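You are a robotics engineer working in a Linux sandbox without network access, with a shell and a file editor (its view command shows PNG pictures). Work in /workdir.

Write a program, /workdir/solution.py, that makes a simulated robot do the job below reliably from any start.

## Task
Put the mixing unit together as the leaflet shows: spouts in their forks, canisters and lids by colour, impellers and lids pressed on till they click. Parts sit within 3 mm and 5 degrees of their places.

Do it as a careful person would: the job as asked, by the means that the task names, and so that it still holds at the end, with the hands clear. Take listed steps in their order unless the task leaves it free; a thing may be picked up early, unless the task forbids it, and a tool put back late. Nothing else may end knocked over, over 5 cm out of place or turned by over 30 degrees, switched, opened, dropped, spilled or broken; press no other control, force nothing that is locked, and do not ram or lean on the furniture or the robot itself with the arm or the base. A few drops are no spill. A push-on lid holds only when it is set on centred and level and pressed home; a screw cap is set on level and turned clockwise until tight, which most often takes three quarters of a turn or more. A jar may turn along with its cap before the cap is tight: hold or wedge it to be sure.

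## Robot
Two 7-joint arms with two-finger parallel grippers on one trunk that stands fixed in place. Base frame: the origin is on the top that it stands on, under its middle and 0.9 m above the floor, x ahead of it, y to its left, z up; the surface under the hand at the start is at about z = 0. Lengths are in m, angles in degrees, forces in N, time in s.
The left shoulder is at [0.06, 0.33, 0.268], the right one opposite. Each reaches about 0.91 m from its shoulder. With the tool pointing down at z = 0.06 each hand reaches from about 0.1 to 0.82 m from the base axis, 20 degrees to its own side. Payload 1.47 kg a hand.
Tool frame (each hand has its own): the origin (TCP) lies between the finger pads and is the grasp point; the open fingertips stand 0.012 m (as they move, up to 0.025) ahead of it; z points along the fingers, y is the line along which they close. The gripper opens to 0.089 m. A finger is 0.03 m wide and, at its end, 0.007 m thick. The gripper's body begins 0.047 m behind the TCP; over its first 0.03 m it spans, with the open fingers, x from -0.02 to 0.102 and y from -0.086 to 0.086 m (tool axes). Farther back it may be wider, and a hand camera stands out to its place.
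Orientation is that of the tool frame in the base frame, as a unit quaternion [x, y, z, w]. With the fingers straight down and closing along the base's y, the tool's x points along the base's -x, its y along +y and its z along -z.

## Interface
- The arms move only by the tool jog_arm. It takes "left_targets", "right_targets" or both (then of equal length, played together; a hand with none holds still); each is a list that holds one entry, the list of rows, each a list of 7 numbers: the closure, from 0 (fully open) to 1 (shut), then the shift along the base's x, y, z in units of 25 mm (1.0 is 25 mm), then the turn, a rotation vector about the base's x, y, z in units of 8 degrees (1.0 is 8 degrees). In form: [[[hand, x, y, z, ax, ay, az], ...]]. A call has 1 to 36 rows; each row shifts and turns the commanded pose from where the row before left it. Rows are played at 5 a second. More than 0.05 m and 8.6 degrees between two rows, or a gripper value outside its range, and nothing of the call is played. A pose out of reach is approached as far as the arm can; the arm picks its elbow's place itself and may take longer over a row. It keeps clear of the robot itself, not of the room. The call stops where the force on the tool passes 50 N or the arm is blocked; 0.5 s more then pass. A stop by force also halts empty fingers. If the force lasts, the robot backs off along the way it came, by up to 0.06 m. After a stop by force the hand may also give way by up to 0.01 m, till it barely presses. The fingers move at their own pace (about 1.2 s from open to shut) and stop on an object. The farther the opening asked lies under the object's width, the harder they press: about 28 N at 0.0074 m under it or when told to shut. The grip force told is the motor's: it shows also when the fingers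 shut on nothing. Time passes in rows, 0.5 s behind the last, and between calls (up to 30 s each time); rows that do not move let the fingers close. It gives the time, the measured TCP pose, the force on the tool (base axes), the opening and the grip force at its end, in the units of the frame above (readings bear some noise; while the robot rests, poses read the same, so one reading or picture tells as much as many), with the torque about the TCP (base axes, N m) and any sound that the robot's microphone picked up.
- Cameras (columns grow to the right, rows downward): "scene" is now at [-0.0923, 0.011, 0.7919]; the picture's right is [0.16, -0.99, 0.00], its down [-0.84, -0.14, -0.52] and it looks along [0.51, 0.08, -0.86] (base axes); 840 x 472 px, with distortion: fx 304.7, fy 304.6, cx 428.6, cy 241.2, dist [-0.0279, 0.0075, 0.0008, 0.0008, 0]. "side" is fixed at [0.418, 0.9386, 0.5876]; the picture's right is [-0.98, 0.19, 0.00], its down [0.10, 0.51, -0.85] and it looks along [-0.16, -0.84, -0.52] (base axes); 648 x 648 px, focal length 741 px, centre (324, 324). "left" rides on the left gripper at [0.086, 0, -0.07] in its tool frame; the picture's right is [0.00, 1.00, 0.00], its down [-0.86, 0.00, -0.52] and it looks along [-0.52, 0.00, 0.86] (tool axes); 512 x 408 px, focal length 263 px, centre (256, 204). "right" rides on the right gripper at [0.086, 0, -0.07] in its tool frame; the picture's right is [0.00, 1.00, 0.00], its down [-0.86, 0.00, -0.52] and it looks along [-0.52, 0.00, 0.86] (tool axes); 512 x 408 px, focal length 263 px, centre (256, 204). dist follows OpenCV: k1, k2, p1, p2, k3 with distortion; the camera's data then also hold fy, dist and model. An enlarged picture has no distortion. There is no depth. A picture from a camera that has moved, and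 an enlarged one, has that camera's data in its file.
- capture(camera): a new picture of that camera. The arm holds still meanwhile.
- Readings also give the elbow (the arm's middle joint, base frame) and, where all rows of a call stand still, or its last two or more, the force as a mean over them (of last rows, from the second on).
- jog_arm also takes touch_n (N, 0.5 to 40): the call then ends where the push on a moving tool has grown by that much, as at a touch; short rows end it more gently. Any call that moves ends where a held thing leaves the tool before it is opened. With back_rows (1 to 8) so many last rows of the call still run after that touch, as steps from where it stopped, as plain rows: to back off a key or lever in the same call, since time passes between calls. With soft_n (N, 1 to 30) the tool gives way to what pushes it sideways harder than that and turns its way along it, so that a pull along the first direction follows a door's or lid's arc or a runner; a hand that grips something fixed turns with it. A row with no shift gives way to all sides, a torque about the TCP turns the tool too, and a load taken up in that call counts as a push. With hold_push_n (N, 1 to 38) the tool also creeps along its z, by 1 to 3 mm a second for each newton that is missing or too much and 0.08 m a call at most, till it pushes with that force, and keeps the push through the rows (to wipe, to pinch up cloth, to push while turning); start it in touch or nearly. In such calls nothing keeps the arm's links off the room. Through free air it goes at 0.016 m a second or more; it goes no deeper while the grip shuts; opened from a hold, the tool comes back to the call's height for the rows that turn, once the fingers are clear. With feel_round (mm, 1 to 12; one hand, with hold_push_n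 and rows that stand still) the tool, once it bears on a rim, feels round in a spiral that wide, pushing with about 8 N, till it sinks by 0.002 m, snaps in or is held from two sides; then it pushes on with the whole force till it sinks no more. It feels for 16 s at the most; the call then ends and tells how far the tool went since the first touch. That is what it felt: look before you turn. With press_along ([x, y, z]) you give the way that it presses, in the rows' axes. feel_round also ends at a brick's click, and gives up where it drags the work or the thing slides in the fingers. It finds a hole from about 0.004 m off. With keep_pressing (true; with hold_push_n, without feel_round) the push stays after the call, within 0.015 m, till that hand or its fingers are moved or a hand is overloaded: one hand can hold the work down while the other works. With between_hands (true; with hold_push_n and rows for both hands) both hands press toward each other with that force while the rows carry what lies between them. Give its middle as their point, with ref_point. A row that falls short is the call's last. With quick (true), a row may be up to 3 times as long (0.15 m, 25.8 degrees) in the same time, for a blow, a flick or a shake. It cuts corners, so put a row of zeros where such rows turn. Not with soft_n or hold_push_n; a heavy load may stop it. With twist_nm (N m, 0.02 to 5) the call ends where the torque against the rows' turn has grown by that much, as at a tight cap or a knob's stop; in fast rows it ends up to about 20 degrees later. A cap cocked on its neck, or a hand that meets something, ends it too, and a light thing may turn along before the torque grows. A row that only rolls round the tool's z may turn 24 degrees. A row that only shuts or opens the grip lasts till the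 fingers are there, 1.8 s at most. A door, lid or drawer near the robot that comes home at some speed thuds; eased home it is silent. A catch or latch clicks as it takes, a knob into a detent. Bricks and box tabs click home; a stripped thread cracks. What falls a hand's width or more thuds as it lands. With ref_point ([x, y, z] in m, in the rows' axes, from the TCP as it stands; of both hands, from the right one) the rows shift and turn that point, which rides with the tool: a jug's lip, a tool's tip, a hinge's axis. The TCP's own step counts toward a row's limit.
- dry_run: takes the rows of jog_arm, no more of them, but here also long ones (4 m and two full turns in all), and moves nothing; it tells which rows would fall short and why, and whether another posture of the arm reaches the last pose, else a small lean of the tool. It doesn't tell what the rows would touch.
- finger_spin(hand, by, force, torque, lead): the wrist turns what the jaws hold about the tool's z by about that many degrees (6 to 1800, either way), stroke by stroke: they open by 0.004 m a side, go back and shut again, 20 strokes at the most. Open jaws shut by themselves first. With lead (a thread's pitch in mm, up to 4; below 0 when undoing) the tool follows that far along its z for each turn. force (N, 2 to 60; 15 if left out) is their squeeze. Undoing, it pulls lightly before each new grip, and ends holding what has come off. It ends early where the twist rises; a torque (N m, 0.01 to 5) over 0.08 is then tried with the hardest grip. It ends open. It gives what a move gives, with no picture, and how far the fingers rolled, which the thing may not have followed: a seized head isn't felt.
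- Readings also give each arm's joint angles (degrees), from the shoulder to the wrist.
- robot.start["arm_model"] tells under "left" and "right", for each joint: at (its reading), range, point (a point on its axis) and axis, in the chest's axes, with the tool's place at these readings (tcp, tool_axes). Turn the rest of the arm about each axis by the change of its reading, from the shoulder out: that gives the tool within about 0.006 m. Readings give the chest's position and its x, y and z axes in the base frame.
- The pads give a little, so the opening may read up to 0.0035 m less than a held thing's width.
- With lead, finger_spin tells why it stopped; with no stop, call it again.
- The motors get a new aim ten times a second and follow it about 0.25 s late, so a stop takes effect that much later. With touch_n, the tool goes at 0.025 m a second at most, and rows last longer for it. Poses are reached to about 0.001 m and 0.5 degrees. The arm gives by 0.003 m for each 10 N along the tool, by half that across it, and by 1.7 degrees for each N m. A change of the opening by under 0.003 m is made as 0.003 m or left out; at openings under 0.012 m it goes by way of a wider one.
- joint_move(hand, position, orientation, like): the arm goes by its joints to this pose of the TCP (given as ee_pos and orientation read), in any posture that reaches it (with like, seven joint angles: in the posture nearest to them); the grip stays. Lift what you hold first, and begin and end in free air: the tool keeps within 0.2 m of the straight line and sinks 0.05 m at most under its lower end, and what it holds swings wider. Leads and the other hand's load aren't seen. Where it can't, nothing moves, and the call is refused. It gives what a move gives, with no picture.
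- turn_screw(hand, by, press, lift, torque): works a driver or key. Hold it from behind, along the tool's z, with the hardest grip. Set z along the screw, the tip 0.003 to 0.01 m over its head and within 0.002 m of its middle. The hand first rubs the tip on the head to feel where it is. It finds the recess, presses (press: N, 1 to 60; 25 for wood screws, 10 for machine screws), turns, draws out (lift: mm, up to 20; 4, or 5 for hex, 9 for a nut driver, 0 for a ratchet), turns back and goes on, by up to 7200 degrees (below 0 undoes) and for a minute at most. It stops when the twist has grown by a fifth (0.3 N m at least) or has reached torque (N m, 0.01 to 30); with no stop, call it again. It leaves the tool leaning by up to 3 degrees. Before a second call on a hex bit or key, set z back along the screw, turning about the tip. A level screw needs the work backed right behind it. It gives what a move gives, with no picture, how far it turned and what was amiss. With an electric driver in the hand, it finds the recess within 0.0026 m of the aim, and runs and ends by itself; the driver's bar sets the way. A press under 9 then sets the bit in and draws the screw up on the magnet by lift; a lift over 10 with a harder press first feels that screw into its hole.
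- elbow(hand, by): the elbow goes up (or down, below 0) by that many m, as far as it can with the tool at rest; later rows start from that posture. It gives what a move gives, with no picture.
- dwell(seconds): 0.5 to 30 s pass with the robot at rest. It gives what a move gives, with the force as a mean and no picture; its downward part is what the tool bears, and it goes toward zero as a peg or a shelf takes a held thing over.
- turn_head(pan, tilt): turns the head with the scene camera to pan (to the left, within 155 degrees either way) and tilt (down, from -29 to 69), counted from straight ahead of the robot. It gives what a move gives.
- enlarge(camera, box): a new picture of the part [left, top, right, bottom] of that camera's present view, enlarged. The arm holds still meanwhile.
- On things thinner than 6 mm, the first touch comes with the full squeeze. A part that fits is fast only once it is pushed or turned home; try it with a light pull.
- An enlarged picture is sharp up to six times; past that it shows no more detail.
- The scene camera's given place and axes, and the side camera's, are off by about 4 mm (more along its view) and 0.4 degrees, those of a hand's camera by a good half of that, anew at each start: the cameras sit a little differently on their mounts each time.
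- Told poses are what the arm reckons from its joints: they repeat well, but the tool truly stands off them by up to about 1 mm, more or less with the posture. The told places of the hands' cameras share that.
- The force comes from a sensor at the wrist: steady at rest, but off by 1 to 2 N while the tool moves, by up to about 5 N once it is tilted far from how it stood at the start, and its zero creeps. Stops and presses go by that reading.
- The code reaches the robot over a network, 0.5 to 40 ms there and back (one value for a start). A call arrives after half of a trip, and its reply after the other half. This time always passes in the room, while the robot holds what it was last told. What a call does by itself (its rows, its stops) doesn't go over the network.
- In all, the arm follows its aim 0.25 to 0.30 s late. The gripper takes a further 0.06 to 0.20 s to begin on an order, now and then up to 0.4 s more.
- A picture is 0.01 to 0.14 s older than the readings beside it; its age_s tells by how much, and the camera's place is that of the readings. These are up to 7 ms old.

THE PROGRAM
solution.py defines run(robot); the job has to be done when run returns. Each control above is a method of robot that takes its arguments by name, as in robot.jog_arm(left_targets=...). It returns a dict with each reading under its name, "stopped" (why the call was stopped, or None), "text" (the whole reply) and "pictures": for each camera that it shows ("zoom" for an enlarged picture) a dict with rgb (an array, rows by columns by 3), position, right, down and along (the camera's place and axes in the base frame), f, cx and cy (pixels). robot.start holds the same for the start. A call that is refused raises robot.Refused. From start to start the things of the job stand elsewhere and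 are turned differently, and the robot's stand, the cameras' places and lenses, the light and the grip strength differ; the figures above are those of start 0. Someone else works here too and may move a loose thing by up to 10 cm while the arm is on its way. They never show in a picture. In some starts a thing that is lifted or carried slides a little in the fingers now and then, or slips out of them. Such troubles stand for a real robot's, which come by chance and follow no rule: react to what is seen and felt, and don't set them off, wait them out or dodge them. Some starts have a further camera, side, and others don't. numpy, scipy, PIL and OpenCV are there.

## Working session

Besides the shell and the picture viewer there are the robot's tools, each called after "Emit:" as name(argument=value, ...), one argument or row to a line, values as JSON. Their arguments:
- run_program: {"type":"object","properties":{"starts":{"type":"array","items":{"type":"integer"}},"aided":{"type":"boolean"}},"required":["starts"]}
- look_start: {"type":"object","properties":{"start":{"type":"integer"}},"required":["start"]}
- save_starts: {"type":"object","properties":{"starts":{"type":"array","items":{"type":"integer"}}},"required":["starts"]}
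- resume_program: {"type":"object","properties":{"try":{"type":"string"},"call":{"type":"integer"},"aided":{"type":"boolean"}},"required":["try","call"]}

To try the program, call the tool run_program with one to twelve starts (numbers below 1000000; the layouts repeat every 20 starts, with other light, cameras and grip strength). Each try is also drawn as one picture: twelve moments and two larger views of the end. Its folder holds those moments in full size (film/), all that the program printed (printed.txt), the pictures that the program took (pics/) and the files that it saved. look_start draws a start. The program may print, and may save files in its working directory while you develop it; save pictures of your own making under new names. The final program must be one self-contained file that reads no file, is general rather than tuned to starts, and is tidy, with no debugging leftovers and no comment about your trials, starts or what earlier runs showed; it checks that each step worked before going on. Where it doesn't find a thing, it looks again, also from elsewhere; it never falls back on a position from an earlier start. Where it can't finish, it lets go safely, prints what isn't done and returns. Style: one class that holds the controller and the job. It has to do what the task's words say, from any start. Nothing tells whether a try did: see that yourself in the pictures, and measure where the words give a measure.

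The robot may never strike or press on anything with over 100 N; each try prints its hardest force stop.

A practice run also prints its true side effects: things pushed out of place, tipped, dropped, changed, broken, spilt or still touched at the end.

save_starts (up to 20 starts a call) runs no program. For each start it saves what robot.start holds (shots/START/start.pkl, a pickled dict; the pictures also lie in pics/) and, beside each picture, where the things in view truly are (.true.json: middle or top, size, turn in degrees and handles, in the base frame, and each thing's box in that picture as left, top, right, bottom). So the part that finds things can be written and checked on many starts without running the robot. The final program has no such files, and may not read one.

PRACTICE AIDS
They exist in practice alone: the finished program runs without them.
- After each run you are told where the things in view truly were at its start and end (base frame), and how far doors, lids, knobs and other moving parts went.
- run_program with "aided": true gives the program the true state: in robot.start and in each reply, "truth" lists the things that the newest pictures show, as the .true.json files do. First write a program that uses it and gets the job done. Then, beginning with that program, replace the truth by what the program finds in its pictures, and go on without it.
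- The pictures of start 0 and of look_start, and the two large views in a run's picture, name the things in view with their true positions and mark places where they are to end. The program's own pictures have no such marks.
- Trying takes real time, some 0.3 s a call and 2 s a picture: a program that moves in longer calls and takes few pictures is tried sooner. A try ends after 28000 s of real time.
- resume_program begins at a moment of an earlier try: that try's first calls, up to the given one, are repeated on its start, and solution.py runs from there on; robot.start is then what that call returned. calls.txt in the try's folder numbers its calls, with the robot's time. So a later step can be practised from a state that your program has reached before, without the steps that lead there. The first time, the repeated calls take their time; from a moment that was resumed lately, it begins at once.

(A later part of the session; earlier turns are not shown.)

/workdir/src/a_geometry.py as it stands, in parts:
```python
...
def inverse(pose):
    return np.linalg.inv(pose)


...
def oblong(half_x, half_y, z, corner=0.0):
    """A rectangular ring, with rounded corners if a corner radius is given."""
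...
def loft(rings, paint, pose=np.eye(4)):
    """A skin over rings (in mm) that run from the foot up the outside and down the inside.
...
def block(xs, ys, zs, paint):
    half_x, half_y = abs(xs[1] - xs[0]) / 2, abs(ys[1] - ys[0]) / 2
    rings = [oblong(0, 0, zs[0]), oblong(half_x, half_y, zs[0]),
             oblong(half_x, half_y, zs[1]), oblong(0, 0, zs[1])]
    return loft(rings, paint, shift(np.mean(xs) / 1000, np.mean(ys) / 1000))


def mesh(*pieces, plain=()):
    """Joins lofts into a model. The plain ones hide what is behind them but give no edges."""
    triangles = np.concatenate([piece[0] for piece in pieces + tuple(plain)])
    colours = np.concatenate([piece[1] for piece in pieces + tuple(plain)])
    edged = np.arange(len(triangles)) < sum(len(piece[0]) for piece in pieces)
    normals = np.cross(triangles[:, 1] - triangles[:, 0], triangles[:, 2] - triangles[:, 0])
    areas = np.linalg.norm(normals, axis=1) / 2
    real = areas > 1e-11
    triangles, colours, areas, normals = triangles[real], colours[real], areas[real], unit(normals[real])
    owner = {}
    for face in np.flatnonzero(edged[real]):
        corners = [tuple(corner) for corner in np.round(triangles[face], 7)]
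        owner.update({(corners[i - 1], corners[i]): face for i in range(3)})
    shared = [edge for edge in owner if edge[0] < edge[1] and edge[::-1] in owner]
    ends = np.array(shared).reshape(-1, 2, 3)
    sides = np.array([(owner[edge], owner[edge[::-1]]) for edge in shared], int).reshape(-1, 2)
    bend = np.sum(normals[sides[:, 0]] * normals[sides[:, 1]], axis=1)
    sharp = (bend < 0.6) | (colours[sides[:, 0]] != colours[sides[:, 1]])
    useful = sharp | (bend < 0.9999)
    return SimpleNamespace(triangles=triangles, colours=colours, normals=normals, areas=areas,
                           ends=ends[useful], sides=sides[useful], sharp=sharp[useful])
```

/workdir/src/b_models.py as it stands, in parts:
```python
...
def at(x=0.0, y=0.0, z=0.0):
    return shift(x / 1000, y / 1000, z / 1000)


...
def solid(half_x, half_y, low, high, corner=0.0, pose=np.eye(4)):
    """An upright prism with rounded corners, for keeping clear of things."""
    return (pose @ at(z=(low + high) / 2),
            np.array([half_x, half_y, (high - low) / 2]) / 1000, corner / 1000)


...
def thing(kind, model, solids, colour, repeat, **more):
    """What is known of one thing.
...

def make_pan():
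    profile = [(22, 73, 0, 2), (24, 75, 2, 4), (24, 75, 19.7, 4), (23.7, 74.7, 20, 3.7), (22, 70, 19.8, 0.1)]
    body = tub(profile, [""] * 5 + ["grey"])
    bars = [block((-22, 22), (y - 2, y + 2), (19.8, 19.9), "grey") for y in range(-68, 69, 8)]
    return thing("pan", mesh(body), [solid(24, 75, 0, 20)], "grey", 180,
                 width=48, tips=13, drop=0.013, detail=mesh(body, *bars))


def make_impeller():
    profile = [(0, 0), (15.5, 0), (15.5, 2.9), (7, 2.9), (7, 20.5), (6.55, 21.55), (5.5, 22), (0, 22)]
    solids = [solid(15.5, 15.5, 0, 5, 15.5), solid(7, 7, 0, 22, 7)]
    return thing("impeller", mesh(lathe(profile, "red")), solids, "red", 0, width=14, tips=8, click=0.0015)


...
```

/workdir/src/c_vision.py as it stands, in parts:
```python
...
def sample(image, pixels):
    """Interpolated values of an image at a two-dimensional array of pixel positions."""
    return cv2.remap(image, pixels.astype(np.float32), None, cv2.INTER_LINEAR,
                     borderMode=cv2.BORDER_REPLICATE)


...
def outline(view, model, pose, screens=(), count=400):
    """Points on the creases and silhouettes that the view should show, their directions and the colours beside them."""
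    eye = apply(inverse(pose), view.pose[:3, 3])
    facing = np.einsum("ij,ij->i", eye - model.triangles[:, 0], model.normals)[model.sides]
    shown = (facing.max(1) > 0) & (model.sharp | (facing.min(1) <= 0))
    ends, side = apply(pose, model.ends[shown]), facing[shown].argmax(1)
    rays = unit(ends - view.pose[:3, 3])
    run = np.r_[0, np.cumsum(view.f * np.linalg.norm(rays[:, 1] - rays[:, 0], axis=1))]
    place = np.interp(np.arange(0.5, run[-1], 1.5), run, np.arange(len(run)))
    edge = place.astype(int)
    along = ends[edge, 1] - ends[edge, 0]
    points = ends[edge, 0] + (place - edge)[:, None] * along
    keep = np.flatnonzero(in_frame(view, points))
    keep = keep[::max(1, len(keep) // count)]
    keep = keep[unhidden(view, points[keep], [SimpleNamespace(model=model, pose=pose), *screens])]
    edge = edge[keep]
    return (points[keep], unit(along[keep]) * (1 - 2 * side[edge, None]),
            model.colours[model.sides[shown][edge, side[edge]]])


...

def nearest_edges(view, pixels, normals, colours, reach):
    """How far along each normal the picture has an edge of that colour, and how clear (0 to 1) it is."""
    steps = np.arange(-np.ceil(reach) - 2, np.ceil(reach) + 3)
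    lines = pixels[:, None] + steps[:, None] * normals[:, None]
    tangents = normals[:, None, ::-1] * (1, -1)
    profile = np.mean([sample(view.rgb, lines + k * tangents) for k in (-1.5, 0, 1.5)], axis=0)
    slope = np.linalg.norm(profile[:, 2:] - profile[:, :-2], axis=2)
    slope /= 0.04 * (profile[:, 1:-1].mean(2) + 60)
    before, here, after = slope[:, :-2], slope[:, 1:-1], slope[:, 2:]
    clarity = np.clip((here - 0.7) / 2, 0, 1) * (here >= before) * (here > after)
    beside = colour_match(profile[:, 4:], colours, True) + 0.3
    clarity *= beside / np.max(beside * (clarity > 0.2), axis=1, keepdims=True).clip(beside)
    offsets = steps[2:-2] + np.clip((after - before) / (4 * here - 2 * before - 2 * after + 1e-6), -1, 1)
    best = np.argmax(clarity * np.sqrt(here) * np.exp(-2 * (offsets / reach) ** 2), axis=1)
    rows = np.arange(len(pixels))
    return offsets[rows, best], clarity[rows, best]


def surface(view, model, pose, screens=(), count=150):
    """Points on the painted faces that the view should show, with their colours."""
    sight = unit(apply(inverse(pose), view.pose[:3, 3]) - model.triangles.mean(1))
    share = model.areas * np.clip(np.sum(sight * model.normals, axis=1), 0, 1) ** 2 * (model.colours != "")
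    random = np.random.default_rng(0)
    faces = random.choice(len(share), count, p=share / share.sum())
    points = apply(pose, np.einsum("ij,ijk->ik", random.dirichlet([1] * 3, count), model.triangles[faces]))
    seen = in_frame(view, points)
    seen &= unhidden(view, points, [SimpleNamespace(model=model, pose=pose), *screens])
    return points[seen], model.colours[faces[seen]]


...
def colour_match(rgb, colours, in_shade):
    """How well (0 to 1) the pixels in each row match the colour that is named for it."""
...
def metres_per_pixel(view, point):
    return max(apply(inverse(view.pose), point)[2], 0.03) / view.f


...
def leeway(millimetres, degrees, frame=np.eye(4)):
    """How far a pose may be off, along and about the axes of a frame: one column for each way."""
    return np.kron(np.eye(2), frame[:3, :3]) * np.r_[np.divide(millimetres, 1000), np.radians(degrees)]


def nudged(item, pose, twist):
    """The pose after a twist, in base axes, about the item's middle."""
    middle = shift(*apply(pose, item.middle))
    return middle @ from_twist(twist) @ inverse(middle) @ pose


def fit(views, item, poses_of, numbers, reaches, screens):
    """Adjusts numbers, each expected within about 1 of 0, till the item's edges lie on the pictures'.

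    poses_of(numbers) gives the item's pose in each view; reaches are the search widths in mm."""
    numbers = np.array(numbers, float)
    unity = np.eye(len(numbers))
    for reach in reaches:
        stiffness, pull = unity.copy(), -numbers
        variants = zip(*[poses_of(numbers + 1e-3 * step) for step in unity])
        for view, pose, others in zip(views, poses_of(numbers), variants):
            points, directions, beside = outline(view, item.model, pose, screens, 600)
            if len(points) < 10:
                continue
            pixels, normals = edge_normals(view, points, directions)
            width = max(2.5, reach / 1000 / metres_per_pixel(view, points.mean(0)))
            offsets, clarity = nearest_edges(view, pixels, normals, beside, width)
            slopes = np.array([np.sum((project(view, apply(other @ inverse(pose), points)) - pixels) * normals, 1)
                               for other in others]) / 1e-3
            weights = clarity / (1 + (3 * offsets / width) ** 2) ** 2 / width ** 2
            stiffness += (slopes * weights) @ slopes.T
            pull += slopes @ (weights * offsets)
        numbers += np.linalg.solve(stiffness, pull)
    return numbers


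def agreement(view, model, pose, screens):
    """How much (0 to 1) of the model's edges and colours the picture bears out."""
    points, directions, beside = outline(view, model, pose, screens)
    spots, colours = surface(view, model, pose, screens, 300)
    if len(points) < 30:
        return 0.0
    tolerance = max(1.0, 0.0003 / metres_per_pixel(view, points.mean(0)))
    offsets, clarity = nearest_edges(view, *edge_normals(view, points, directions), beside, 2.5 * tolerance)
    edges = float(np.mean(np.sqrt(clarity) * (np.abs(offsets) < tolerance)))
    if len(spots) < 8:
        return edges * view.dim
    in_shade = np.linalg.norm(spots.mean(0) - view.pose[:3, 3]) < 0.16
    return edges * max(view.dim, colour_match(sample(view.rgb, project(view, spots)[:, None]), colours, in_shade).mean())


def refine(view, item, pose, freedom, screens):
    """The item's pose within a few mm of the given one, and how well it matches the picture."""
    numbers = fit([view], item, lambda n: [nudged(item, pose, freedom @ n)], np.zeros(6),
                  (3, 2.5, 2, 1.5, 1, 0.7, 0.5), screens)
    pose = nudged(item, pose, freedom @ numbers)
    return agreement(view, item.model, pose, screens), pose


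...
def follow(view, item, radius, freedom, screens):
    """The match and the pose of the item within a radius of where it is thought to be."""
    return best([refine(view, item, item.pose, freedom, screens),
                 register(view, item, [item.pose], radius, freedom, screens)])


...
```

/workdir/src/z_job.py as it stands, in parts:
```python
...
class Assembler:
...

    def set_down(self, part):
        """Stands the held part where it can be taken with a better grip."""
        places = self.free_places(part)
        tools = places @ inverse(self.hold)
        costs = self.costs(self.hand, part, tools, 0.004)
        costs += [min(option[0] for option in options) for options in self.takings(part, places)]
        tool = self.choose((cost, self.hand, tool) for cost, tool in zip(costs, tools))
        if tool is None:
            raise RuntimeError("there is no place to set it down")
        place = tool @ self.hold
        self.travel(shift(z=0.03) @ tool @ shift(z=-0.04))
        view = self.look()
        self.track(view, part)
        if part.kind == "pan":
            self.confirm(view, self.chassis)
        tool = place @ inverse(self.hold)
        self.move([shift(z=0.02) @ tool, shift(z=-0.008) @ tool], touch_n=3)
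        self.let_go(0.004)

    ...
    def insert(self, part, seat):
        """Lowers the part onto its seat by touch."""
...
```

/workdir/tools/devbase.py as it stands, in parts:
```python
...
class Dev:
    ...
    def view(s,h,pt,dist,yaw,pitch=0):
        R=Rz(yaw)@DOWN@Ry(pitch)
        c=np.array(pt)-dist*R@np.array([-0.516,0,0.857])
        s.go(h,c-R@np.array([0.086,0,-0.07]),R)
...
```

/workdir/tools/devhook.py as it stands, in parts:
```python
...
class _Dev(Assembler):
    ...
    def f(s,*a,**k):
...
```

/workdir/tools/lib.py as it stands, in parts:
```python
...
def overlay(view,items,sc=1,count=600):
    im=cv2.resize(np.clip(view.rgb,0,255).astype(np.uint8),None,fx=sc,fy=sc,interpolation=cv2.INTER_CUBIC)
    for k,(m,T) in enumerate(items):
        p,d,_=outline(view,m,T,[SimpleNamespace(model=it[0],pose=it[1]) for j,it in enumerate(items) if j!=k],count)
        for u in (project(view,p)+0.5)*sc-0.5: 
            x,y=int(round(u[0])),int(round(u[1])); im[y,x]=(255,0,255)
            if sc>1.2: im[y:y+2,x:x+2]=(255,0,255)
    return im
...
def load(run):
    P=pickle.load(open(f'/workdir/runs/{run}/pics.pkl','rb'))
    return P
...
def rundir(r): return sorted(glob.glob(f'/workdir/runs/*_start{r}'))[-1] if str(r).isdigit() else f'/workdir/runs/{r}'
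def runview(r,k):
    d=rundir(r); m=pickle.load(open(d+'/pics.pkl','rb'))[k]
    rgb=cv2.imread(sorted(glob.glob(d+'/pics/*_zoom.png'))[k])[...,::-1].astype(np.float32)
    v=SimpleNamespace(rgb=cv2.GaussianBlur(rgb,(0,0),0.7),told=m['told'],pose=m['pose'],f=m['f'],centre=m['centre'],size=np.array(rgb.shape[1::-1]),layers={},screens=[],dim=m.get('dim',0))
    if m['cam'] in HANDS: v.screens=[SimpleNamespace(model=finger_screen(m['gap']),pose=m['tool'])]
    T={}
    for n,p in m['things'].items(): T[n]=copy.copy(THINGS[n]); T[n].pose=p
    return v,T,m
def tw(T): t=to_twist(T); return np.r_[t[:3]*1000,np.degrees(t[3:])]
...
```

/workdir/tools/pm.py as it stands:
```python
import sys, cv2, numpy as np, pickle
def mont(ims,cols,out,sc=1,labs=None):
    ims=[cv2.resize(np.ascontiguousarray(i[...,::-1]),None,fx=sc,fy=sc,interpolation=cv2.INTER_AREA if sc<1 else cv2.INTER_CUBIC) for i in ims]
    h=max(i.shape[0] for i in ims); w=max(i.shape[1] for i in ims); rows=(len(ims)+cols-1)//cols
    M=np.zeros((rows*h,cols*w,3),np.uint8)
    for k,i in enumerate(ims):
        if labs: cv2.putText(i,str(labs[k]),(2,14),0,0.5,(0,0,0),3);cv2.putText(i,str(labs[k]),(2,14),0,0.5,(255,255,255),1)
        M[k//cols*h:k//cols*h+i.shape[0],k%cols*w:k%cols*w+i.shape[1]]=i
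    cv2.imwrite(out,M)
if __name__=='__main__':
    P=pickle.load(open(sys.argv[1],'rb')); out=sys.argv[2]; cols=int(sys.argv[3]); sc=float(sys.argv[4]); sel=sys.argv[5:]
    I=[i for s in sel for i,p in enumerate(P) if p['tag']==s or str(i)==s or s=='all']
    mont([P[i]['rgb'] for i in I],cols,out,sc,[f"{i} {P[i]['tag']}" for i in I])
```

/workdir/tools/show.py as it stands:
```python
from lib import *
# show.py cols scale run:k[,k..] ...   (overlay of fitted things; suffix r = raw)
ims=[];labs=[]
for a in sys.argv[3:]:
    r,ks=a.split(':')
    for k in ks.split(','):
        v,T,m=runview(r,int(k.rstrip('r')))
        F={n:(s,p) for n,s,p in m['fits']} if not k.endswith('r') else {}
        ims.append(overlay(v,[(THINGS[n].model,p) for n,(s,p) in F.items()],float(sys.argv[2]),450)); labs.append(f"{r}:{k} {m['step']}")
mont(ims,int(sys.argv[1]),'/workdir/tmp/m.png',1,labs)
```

```bash
cd /workdir; cat > tools/rob.py <<'EOF'
# rob.py variant runs... : scatter of tracking results under perturbed priors
import lib
from lib import *
var=sys.argv[1]
src=open('/workdir/src/c_vision.py').read()
L="    clarity *= beside / np.max(beside * (clarity > 0.2), axis=1, keepdims=True).clip(beside)\n"
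if var=='old': src=src.replace(L,'')
if var=='abs': src=src.replace(L,"    clarity *= beside.clip(0,1)\n")
exec(src)
rng=np.random.default_rng(1); R={}
for r in sys.argv[2:]:
    P=pickle.load(open(rundir(r)+'/pics.pkl','rb'))
    for k,m in enumerate(P):
        st=m['step'].split()[0] if m['step'].strip() else ''
        if st not in('plan','bring','check','set_down'): continue
        v,T,m=runview(r,k)
        if st=='bring' and v.f>275: v.dim=0.7
        for n,s,p in m['fits']:
            it=copy.copy(THINGS[n]); held=n==m['held']; scr=[t for t in T.values() if t.name!=n]
            own=n in m['step']
            fr=leeway((3,0.5,3),(0.5,5,3 if it.kind=='chamber' else 0.5),m['tool']) if held else leeway((5,5,1),(.5,.5,3 if it.repeat else .1)) if own else leeway((5,5,.3),(.1,.1,2 if it.repeat else .1))
            out=[];sc=[]
            for j in range(4):
                pose=nudged(it,T[n].pose,np.r_[rng.normal(0,[1.0,1.0,0.5 if own else 0])/1000,0,0,np.radians(rng.normal(0,.5))*bool(it.repeat)])
                s2,q=refine(v,it,pose,fr,scr); out.append(q[:3,3]*1000); sc.append(s2)
            out=np.array(out); e=np.linalg.norm(out-np.median(out,0),axis=1)
            R.setdefault((it.kind,'held' if held else 'own' if own else 'sup'),[]).append((e,min(sc),r,k))
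tot=[]
for key,L in sorted(R.items()):
    e=np.concatenate([x[0] for x in L]); tot+=list(e); print(f'{key[0][:4]} {key[1]:4s} n{len(e):3d} p75 {np.percentile(e,75):.2f} >1mm {(e>1).sum():2d} min {min(x[1] for x in L):.2f}')
print(var,'mean',np.mean(tot).round(3),(np.array(tot)>1).sum())
EOF
cd tools; export OMP_NUM_THREADS=1; RR="020_start9 020_start2 019_start16 020_start0 020_start19"; time (python rob.py old $RR > ../tmp/a.txt 2>&1 & python rob.py rel $RR > ../tmp/b.txt 2>&1; wait; python rob.py abs $RR > ../tmp/c.txt 2>&1); paste ../tmp/a.txt <(cut -c15- ../tmp/b.txt) <(cut -c15- ../tmp/c.txt); tail -qn1 ../tmp/[bc].txt
```

```text
cani held n 48 p75 0.71 >1mm  8 min 0.33	 p75 0.45 >1mm  5 min 0.29	 p75 0.66 >1mm  6 min 0.29
cani own  n 68 p75 1.21 >1mm 21 min 0.21	 p75 0.45 >1mm 14 min 0.27	 p75 0.56 >1mm 15 min 0.19
cani sup  n 40 p75 1.06 >1mm 10 min 0.28	 p75 0.22 >1mm  8 min 0.25	 p75 0.36 >1mm  9 min 0.24
cham held n 48 p75 0.32 >1mm 11 min 0.16	 p75 0.16 >1mm  8 min 0.17	 p75 0.20 >1mm  8 min 0.17
cham own  n 72 p75 0.07 >1mm  7 min 0.09	 p75 0.06 >1mm  5 min 0.12	 p75 0.12 >1mm  5 min 0.11
cham sup  n 48 p75 0.02 >1mm  2 min 0.20	 p75 0.01 >1mm  1 min 0.19	 p75 0.01 >1mm  1 min 0.16
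chas sup  n224 p75 1.03 >1mm 59 min 0.15	 p75 0.82 >1mm 50 min 0.11	 p75 0.96 >1mm 55 min 0.12
cove held n 48 p75 0.55 >1mm  8 min 0.15	 p75 0.31 >1mm  8 min 0.14	 p75 0.40 >1mm  9 min 0.13
cove own  n 72 p75 0.11 >1mm  7 min 0.10	 p75 0.08 >1mm  3 min 0.10	 p75 0.09 >1mm  2 min 0.09
funn held n 48 p75 0.94 >1mm 12 min 0.13	 p75 1.01 >1mm 12 min 0.14	 p75 1.08 >1mm 13 min 0.13
funn own  n 72 p75 1.05 >1mm 19 min 0.09	 p75 0.55 >1mm 15 min 0.16	 p75 0.74 >1mm 17 min 0.08
funn sup  n 48 p75 0.07 >1mm  5 min 0.20	 p75 0.06 >1mm  4 min 0.20	 p75 0.06 >1mm  4 min 0.18
impe held n 48 p75 0.90 >1mm 11 min 0.20	 p75 0.85 >1mm  8 min 0.21	 p75 0.87 >1mm 11 min 0.19
impe own  n 72 p75 0.49 >1mm  9 min 0.26	 p75 0.44 >1mm  3 min 0.24	 p75 0.44 >1mm  3 min 0.22
lid held n 40 p75 2.27 >1mm 16 min 0.38	p75 1.85 >1mm 14 min 0.36	p75 1.97 >1mm 15 min 0.29
lid own  n 48 p75 1.12 >1mm 15 min 0.62	p75 0.23 >1mm  7 min 0.70	p75 0.34 >1mm  9 min 0.69
pan held n 40 p75 1.89 >1mm 25 min 0.39	p75 1.89 >1mm 25 min 0.39	p75 1.85 >1mm 26 min 0.26
pan own  n 80 p75 2.02 >1mm 45 min 0.20	p75 2.02 >1mm 45 min 0.20	p75 1.94 >1mm 44 min 0.09
old mean 0.651 290	 235	 252
rel mean 0.559 235
abs mean 0.582 252
real	2m46.407s
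user	4m11.355s
sys	0m0.447s
```

```bash
cd /workdir; python - <<'EOF'
p='tools/rob.py'; s=open(p).read()
s=s.replace("exec(src)","""for sub in var.split('+'):
    if '=>' in sub:
        a,b=sub.split('=>'); assert a in src,a; src=src.replace(a,b.replace('PLUS','+'))
exec(src)""")
s=s.replace("s2,q=refine(v,it,pose,fr,scr);","it.pose=pose; s2,q=follow(v,it,0.005,fr,scr) if 'follow' in var else refine(v,it,pose,fr,scr);").replace("range(4)","range(3)")
s=s.replace("print(f'{key[0][:4]}","bad+=[f'{key[0][:3]}@{x[2][4:]}:{x[3]}'.replace('start','') for x in L if x[0].max()>1]; print(f'{key[0][:4]:4s}").replace("tot=[]","tot=[];bad=[]")
s+="if 'follow' in var: print(*bad,file=sys.stderr)\n"
open(p,'w').write(s)
EOF
cat > tools/rob2.sh <<'EOF'
#!/bin/bash
cd /workdir/tools; export OMP_NUM_THREADS=1; RR=${RR:-"020_start9 020_start2 019_start16 020_start0 020_start19"}
python rob.py "$1" $RR > ../tmp/a.txt & python rob.py "$2" $RR > ../tmp/b.txt; wait
if [ -n "$3" ]; then paste ../tmp/a.txt <(cut -c15- ../tmp/b.txt) | head -n -1; fi; tail -qn1 ../tmp/[ab].txt
EOF
chmod +x tools/rob2.sh; tools/rob2.sh rel "(3 * offsets=>(1.5 * offsets"; tools/rob2.sh "follow" "follow+(3 * offsets=>(1.5 * offsets" 1
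```

```text
rel mean 0.51 164
(3 * offsets=>(1.5 * offsets mean 0.312 90
cani held n 36 p75 0.17 >1mm  1 min 0.48	 p75 0.08 >1mm  0 min 0.51
cani own  n 51 p75 0.05 >1mm  0 min 0.46	 p75 0.03 >1mm  0 min 0.47
cani sup  n 30 p75 0.03 >1mm  0 min 0.41	 p75 0.01 >1mm  0 min 0.42
cham held n 36 p75 0.04 >1mm  0 min 0.44	 p75 0.03 >1mm  0 min 0.53
cham own  n 54 p75 0.06 >1mm  0 min 0.57	 p75 0.04 >1mm  0 min 0.59
cham sup  n 36 p75 0.01 >1mm  0 min 0.69	 p75 0.00 >1mm  0 min 0.68
chas sup  n168 p75 0.35 >1mm 15 min 0.18	 p75 0.07 >1mm 10 min 0.27
cove held n 36 p75 0.07 >1mm  0 min 0.60	 p75 0.03 >1mm  0 min 0.61
cove own  n 54 p75 0.06 >1mm  0 min 0.49	 p75 0.05 >1mm  0 min 0.49
funn held n 36 p75 0.03 >1mm  0 min 0.49	 p75 0.03 >1mm  0 min 0.49
funn own  n 54 p75 0.05 >1mm  0 min 0.29	 p75 0.02 >1mm  0 min 0.32
funn sup  n 36 p75 0.02 >1mm  0 min 0.37	 p75 0.00 >1mm  0 min 0.46
impe held n 36 p75 0.20 >1mm  1 min 0.54	 p75 0.14 >1mm  0 min 0.53
impe own  n 54 p75 0.24 >1mm  1 min 0.62	 p75 0.18 >1mm  0 min 0.74
lid  held n 30 p75 0.15 >1mm  4 min 0.49	 p75 0.02 >1mm  1 min 0.50
lid  own  n 36 p75 0.08 >1mm  4 min 0.74	 p75 0.05 >1mm  3 min 0.84
pan  held n 30 p75 1.95 >1mm 11 min 0.43	 p75 1.04 >1mm  8 min 0.57
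pan  own  n 60 p75 1.90 >1mm 21 min 0.48	 p75 1.85 >1mm 20 min 0.49
follow mean 0.242 58
follow+(3 * offsets=>(1.5 * offsets mean 0.187 42can@2:60 cha@9:66 cha@9:70 cha@9:71 cha@2:30 cha@2:60 cha@2:61 cha@2:66 cha@16:12 cha@16:59 cha@16:64 cha@16:65 imp@2:25 imp@2:22 lid@9:76 lid@9:77 lid@9:78 lid@9:73 lid@9:80 lid@2:73 pan@9:20 pan@9:21 pan@2:12 pan@2:15 pan@0:18 pan@19:13 pan@9:14 pan@9:18 pan@9:22 pan@2:10 pan@2:11 pan@2:13 pan@2:14 pan@16:10 pan@16:13 pan@0:16 pan@0:17 pan@0:19 pan@0:20 pan@19:11 pan@19:15
cha@9:70 cha@9:71 cha@2:61 cha@2:66 cha@16:12 cha@16:64 cha@16:65 lid@9:75 lid@9:80 lid@2:73 lid@2:74 pan@9:20 pan@9:21 pan@2:12 pan@16:11 pan@0:18 pan@19:13 pan@9:13 pan@9:14 pan@9:18 pan@9:22 pan@2:11 pan@2:13 pan@2:14 pan@16:13 pan@0:16 pan@0:17 pan@0:19 pan@0:20 pan@19:11 pan@19:15
```

```bash
cd /workdir; sed -i 's/(3 \* offsets/(1.5 * offsets/' src/c_vision.py; tools/rob2.sh "(1.5 * offsets=>(1 * offsets" "np.exp(-2 * (offsets=>np.exp(-1 * (offsets"; cd tools; python show.py 3 1.0 9:14r 0:20r 19:15r 9:21 9:22 2:13
```

```text
(1.5 * offsets=>(1 * offsets mean 0.262 64
np.exp(-2 * (offsets=>np.exp(-1 * (offsets mean 0.265 69
```

View /workdir/tmp/m.png

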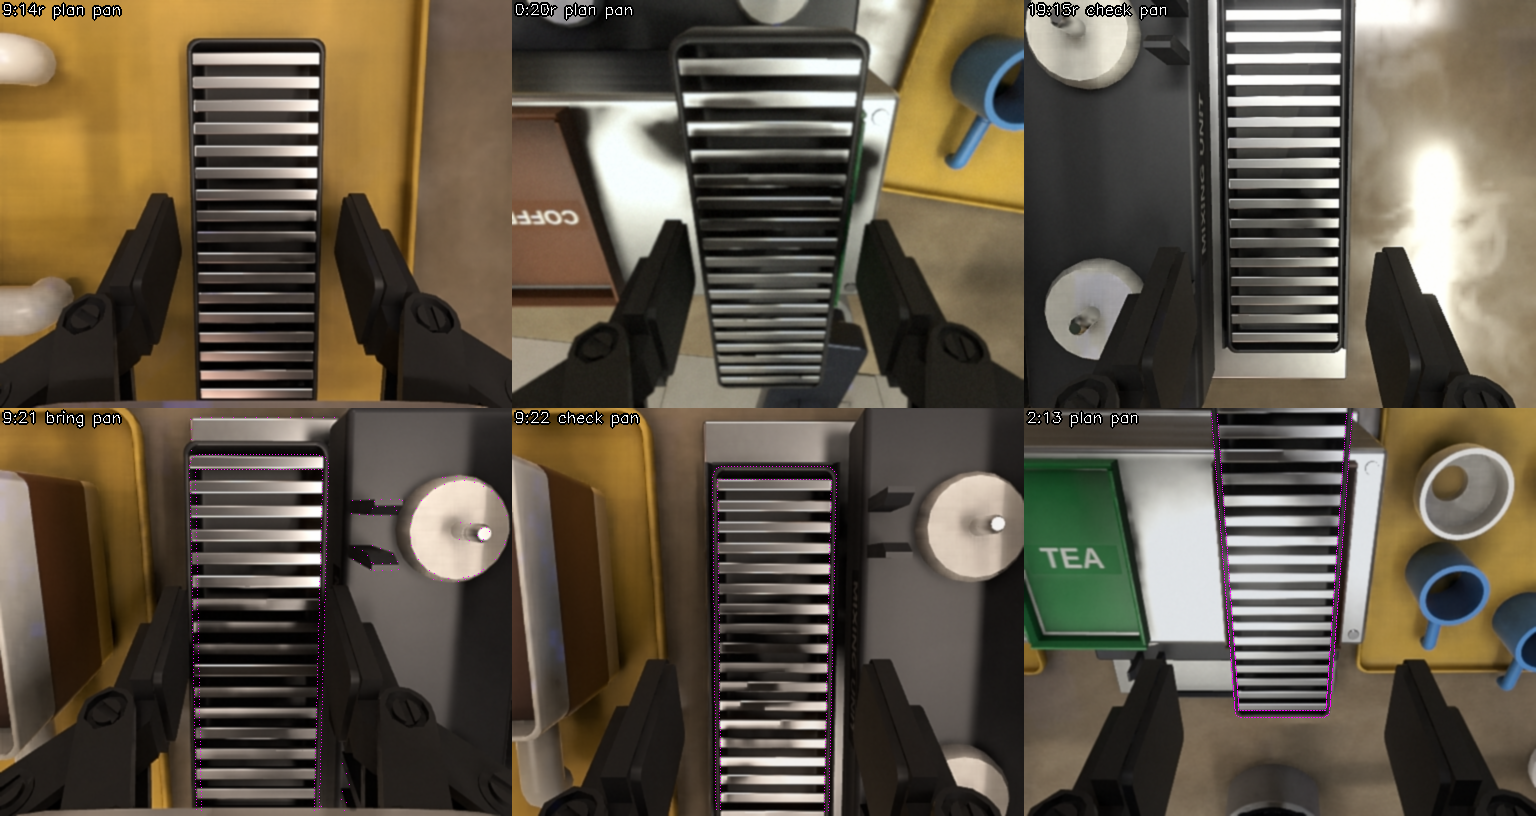

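```bash
cd /workdir; sed -i 's/(1.5 \* offsets/(offsets/; s/np.exp(-2 \* (offsets/np.exp(-1.5 * (offsets/' src/c_vision.py; python - <<'EOF'
p='src/b_models.py'; s=open(p).read()
a=s.index('def make_pan'); b=s.index('def make_impeller')
s=s[:a]+'''def make_pan():
    profile = [(20, 71, 0, 1), (22, 73, 0, 2), (24, 75, 2, 4), (24, 75, 19.7, 4), (23.7, 74.7, 20, 3.7),
               (22, 70, 19.8, 0.1), (23.5, 74, 19.5, 2)]
    body = loft([oblong(*ring) for ring in profile], "black")
    bars = [block((-22, 22), (y - 2, y + 2), (19.7, 19.8), "grey") for y in range(-68, 69, 8)]
    grille = [block((-22, 22), (-71, 71), (0, 19.7), "grey")]
    return thing("pan", mesh(body, plain=grille), [solid(24, 75, 0, 20)], "grey", 180,
                 width=48, tips=13, drop=0.013, detail=mesh(body, *bars, plain=grille))


'''+s[b:]
open(p,'w').write(s)
p='tools/rob.py'; s=open(p).read()
s=s.replace("        v,T,m=runview(r,k)\n","        if not any(os.environ.get('KIND','') in f[0] for f in m['fits']): continue\n        v,T,m=runview(r,k)\n").replace("import lib","import os").replace("            it=copy.copy(THINGS[n]);","            if os.environ.get('KIND','') not in n: continue\n            it=copy.copy(THINGS[n]);")
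open(p,'w').write(s)
EOF
export RR="020_start9 020_start2 019_start16 020_start0 020_start19 020_start13 019_start5"; KIND=pan tools/rob2.sh follow "follow+beside / np.max(beside * (clarity > 0.2), axis=1, keepdims=True).clip(beside)=>beside.clip(0,1)" 1
```

```text
pan  held n 45 p75 0.11 >1mm  7 min 0.52	 p75 0.73 >1mm 11 min 0.41
pan  own  n 84 p75 0.22 >1mm 14 min 0.43	 p75 0.68 >1mm 19 min 0.34
follow mean 0.669 21
follow+beside / np.max(beside * (clarity > 0.2), axis=1, keepdims=True).clip(beside)=>beside.clip(0,1) mean 0.879 30pan@9:20 pan@9:21 pan@2:15 pan@16:11 pan@0:18 pan@13:20 pan@5:11 pan@9:18 pan@9:19 pan@2:14 pan@16:9 pan@16:10 pan@16:13 pan@0:16 pan@0:17 pan@0:19 pan@0:20 pan@19:15 pan@13:17 pan@13:18 pan@13:21
pan@9:20 pan@9:21 pan@16:11 pan@0:18 pan@13:20 pan@9:18 pan@2:14 pan@16:9 pan@16:10 pan@16:13 pan@0:16 pan@0:20 pan@19:15 pan@13:17 pan@13:18 pan@13:21
```

```bash
cd /workdir; cat > tools/t9.py <<'EOF'
from lib import *
ims=[];labs=[]
for a in sys.argv[1:]:
    r,k=a.split(':'); v,T,m=runview(r,int(k)); it=copy.copy(THINGS['pan']); scr=[t for t in T.values() if t.name!='pan']; held=m['held']=='pan'
    fr=leeway((3,0.5,3),(0.5,5,0.5),m['tool']) if held else leeway((5,5,1),(.5,.5,3))
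    res={}
    for dy in range(-10,11,2):
        s,q=refine(v,it,T['pan'].pose@at(0,dy),fr,scr); d=tw(inverse(T['pan'].pose)@q); res.setdefault(round(d[1]),[]).append((s,dy,q))
    print(a,'held' if held else '',*[f'{y}:{max(x[0] for x in L):.2f}<-{L[0][1]}..{L[-1][1]}' for y,L in sorted(res.items())])
    q=max((x for L in res.values() for x in L),key=lambda x:x[0])[2]; ims.append(overlay(v,[(it.model,q)],0.7)); labs.append(a)
mont(ims,4,'/workdir/tmp/m.png',1,labs)
EOF
cd tools; python t9.py 9:20 16:11 0:18 13:20 9:18 2:14 16:9 16:13 0:16 0:20 19:15 13:17
```

```text
9:20 held -12:0.60<--10..-10 -10:0.52<--8..-8 -3:0.67<--6..-6 -1:0.71<--4..-2 2:0.83<-0..2 4:0.72<-4..4 7:0.75<-6..6 10:0.75<-8..8 11:0.71<-10..10
16:11 held -9:0.60<--10..-8 -6:0.63<--6..-6 -2:0.69<--4..-2 -1:0.49<-0..0 3:0.54<-2..4 6:0.39<-6..6 9:0.48<-8..8 12:0.54<-10..10
0:18 held -12:0.81<--10..-10 -11:0.80<--8..-8 -9:0.83<--6..-6 -6:0.80<--4..-2 -1:0.75<-0..2 2:0.71<-4..8 14:0.62<-10..10
13:20 held -8:0.60<--10..-8 -3:0.65<--6..-4 -2:0.46<--2..-2 1:0.58<-0..0 3:0.67<-2..2 4:0.65<-4..4 5:0.57<-6..6 9:0.63<-8..10
9:18  -7:0.64<--10..-10 -5:0.66<--8..-6 -2:0.70<--4..-2 0:0.55<-0..0 3:0.69<-2..4 6:0.64<-6..6 7:0.58<-8..8 10:0.59<-10..10
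2:14  -8:0.70<--10..-8 -7:0.67<--6..-6 -5:0.71<--4..-4 -2:0.71<--2..0 2:0.72<-2..4 6:0.64<-6..8 11:0.63<-10..10
16:9  -7:0.71<--10..-8 -5:0.63<--6..-6 -3:0.79<--4..-4 -1:0.72<--2..-2 4:0.72<-0..0 7:0.73<-2..10
16:13  -10:0.35<--10..-8 -9:0.36<--6..-6 -6:0.37<--4..-4 -3:0.39<--2..-2 -2:0.36<-0..0 -1:0.36<-2..4 1:0.39<-6..6 4:0.42<-8..8 9:0.44<-10..10
0:16  -12:0.25<--10..-10 -7:0.37<--8..-8 -5:0.36<--6..-6 -3:0.31<--4..-2 1:0.48<-0..2 4:0.33<-4..4 6:0.47<-6..8 9:0.38<-10..10
0:20  -10:0.46<--10..-10 -6:0.53<--8..-6 -2:0.55<--4..-2 2:0.40<-0..0 3:0.44<-2..2 5:0.45<-4..6 9:0.41<-8..8 21:0.47<-10..10
19:15  -9:0.63<--10..-8 -3:0.61<--6..-4 0:0.73<--2..2 6:0.68<-4..4 9:0.56<-6..10
13:17  -10:0.64<--10..-10 -6:0.61<--8..-8 -5:0.63<--6..-6 -2:0.71<--4..-2 2:0.70<-0..4 10:0.69<-6..10
```

View /workdir/tmp/m.png

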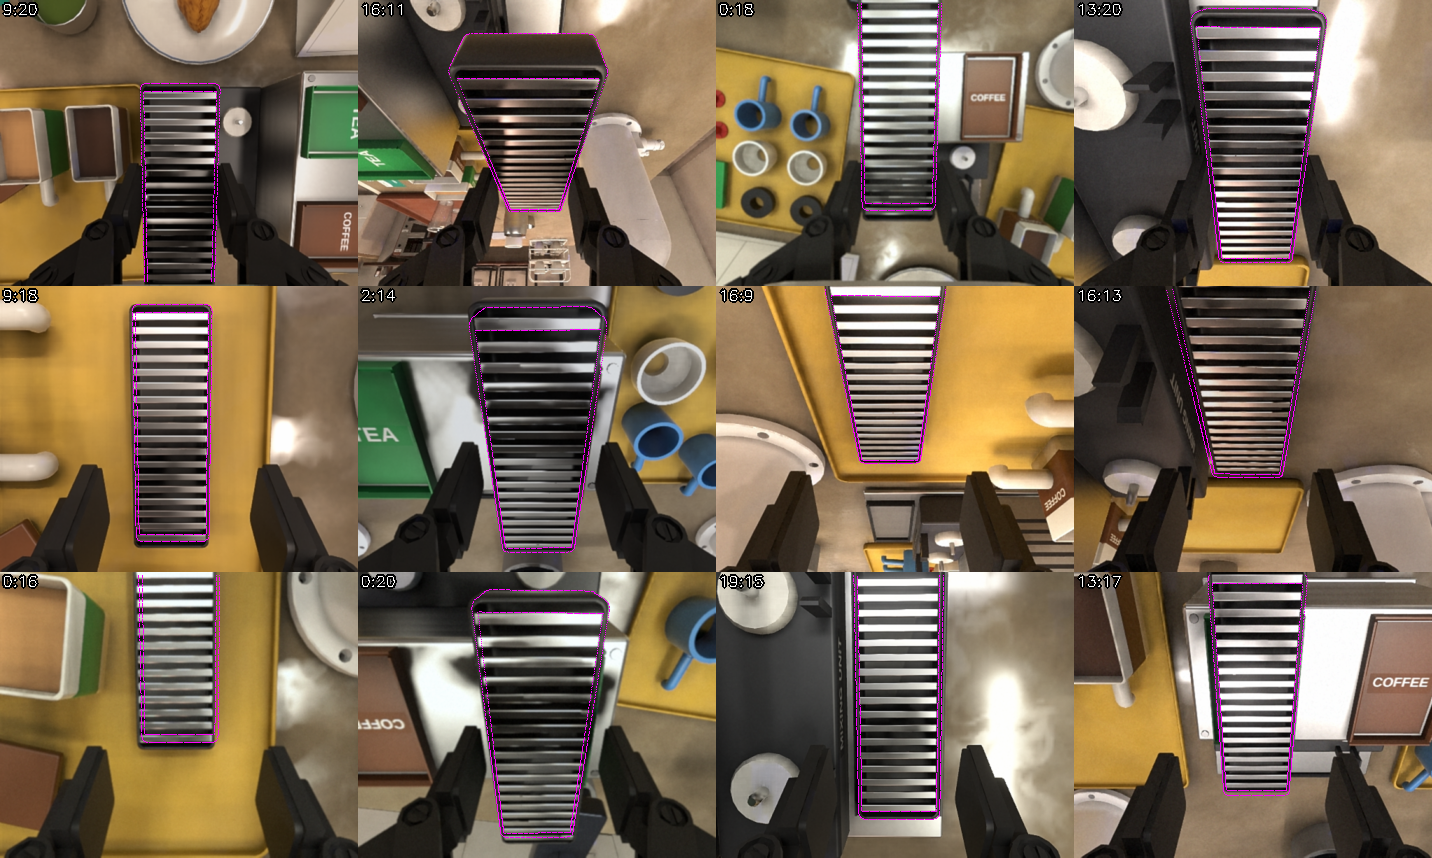

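```bash
cd /workdir; python - <<'EOF'
p='src/b_models.py'; s=open(p).read()
s=s.replace('for ring in profile], "black")\n    bars','for ring in profile], ["grey"] * 4 + [""] * 2)\n    bars')
open(p,'w').write(s)
p='src/c_vision.py'; s=open(p).read()
a=s.index("def nearest_edges("); b=s.index("def surface(")
s=s[:a]+'''def nearest_edges(view, pixels, normals, colours, reach, window):
    """How far along each normal the picture has an edge, and how clear (0 to 1) that edge is.

    If the colour that is named for it ends somewhere within the window, other edges count for less."""
    steps = np.arange(-np.ceil(window) - 2, np.ceil(window) + 3)
    lines = pixels[:, None] + steps[:, None] * normals[:, None]
    tangents = normals[:, None, ::-1] * (1, -1)
    profile = np.mean([sample(view.rgb, lines + k * tangents) for k in (-1.5, 0, 1.5)], axis=0)
    slope = np.linalg.norm(profile[:, 2:] - profile[:, :-2], axis=2)
    slope /= 0.04 * (profile[:, 1:-1].mean(2) + 60)
    before, here, after = slope[:, :-2], slope[:, 1:-1], slope[:, 2:]
    clarity = np.clip((here - 0.7) / 2, 0, 1) * (here >= before) * (here > after)
    match = colour_match(profile, colours, True)
    border = 0.25 + match[:, 4:] * (1 - match[:, :-4])
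    clarity *= border / np.max(border * (clarity > 0.2), axis=1, keepdims=True).clip(border)
    offsets = steps[2:-2] + np.clip((after - before) / (4 * here - 2 * before - 2 * after + 1e-6), -1, 1)
    clarity *= np.abs(offsets) < reach + 1
    best = np.argmax(clarity * np.sqrt(here) * np.exp(-1.5 * (offsets / reach) ** 2), axis=1)
    rows = np.arange(len(pixels))
    return offsets[rows, best], clarity[rows, best]


'''+s[b:]
s=s.replace('''            width = max(2.5, reach / 1000 / metres_per_pixel(view, points.mean(0)))
            offsets, clarity = nearest_edges(view, pixels, normals, beside, width)''','''            width, window = np.maximum(2.5, np.array([reach, 5]) / 1000 / metres_per_pixel(view, points.mean(0)))
            offsets, clarity = nearest_edges(view, pixels, normals, beside, width, window)''')
s=s.replace("beside, 2.5 * tolerance)","beside, 2.5 * tolerance, max(2.5, 0.005 / metres_per_pixel(view, points.mean(0))))")
s=s.replace('''            model.colours[model.sides[shown][edge, side[edge]]])''','''            np.where(facing[shown][edge].min(1) <= 0, model.colours[model.sides[shown][edge, side[edge]]], ""))''')
open(p,'w').write(s)
EOF
python - <<'EOF'
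import sys; sys.path.insert(0,'/workdir/tools')
from lib import *
m=THINGS['pan'].model; print(np.unique(np.abs(m.ends[m.sharp].reshape(-1,3)).round(4)[:,2]))
EOF
sed -i 's/\["grey"\] \* 4 + \[""\] \* 2)/"grey")/' src/b_models.py
cd tools; python t9.py 9:20 16:11 0:18 13:20 9:18 2:14 16:9 16:13 0:16 0:20 19:15 13:17;  python t9.py 9:18 0:16 9:19 9:13 19:11 19:12 2:10 2:11 >/dev/null
```

```text
[0.02 0.02]
9:20 held -11:0.48<--10..-10 -10:0.50<--8..-8 -3:0.68<--6..-4 -1:0.65<--2..-2 2:0.82<-0..2 6:0.75<-4..6 10:0.79<-8..8 11:0.66<-10..10
16:11 held -9:0.42<--10..-10 -8:0.44<--8..-8 -5:0.48<--6..-6 -2:0.51<--4..-4 -1:0.56<--2..-2 0:0.39<-0..0 3:0.51<-2..4 6:0.30<-6..6 8:0.34<-8..8 11:0.40<-10..10
0:18 held -11:0.78<--10..-8 -9:0.82<--6..-6 -6:0.81<--4..-2 -1:0.72<-0..2 2:0.72<-4..8 14:0.62<-10..10
13:20 held -8:0.60<--10..-8 -4:0.58<--6..-6 -3:0.64<--4..-4 -1:0.51<--2..-2 0:0.60<-0..0 3:0.64<-2..2 4:0.62<-4..4 7:0.70<-6..6 8:0.72<-8..8 10:0.67<-10..10
9:18  -10:0.25<--10..-10 -6:0.35<--8..-6 -4:0.29<--4..-4 -2:0.43<--2..0 3:0.39<-2..4 7:0.34<-6..8 10:0.51<-10..10
2:14  -8:0.71<--10..-8 -6:0.75<--6..-6 -5:0.73<--4..-4 -2:0.68<--2..0 2:0.72<-2..4 6:0.65<-6..8 11:0.61<-10..10
16:9  -7:0.74<--10..-8 -4:0.75<--6..-4 -1:0.71<--2..-2 3:0.81<-0..2 4:0.81<-4..8 12:0.77<-10..10
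16:13  -12:0.37<--10..-10 -9:0.30<--8..-8 -8:0.27<--6..-6 -5:0.29<--4..-4 -1:0.36<--2..2 1:0.33<-4..4 2:0.36<-6..6 10:0.40<-8..10
0:16  -11:0.50<--10..-10 -7:0.50<--8..-6 -4:0.41<--4..-4 -3:0.32<--2..-2 1:0.44<-0..2 6:0.47<-4..8 9:0.39<-10..10
0:20  -10:0.43<--10..-10 -6:0.46<--8..-6 -2:0.53<--4..-2 2:0.41<-0..0 3:0.40<-2..2 4:0.45<-4..4 5:0.47<-6..6 9:0.40<-8..8 19:0.52<-10..10
19:15  -12:0.68<--10..-10 -9:0.60<--8..-8 -5:0.70<--6..-6 -4:0.58<--4..-4 0:0.66<--2..0 3:0.57<-2..2 5:0.66<-4..6 9:0.50<-8..8 11:0.59<-10..10
13:17  -10:0.62<--10..-10 -6:0.62<--8..-8 -5:0.63<--6..-6 -2:0.72<--4..-2 2:0.68<-0..2 7:0.80<-4..6 10:0.75<-8..10
```

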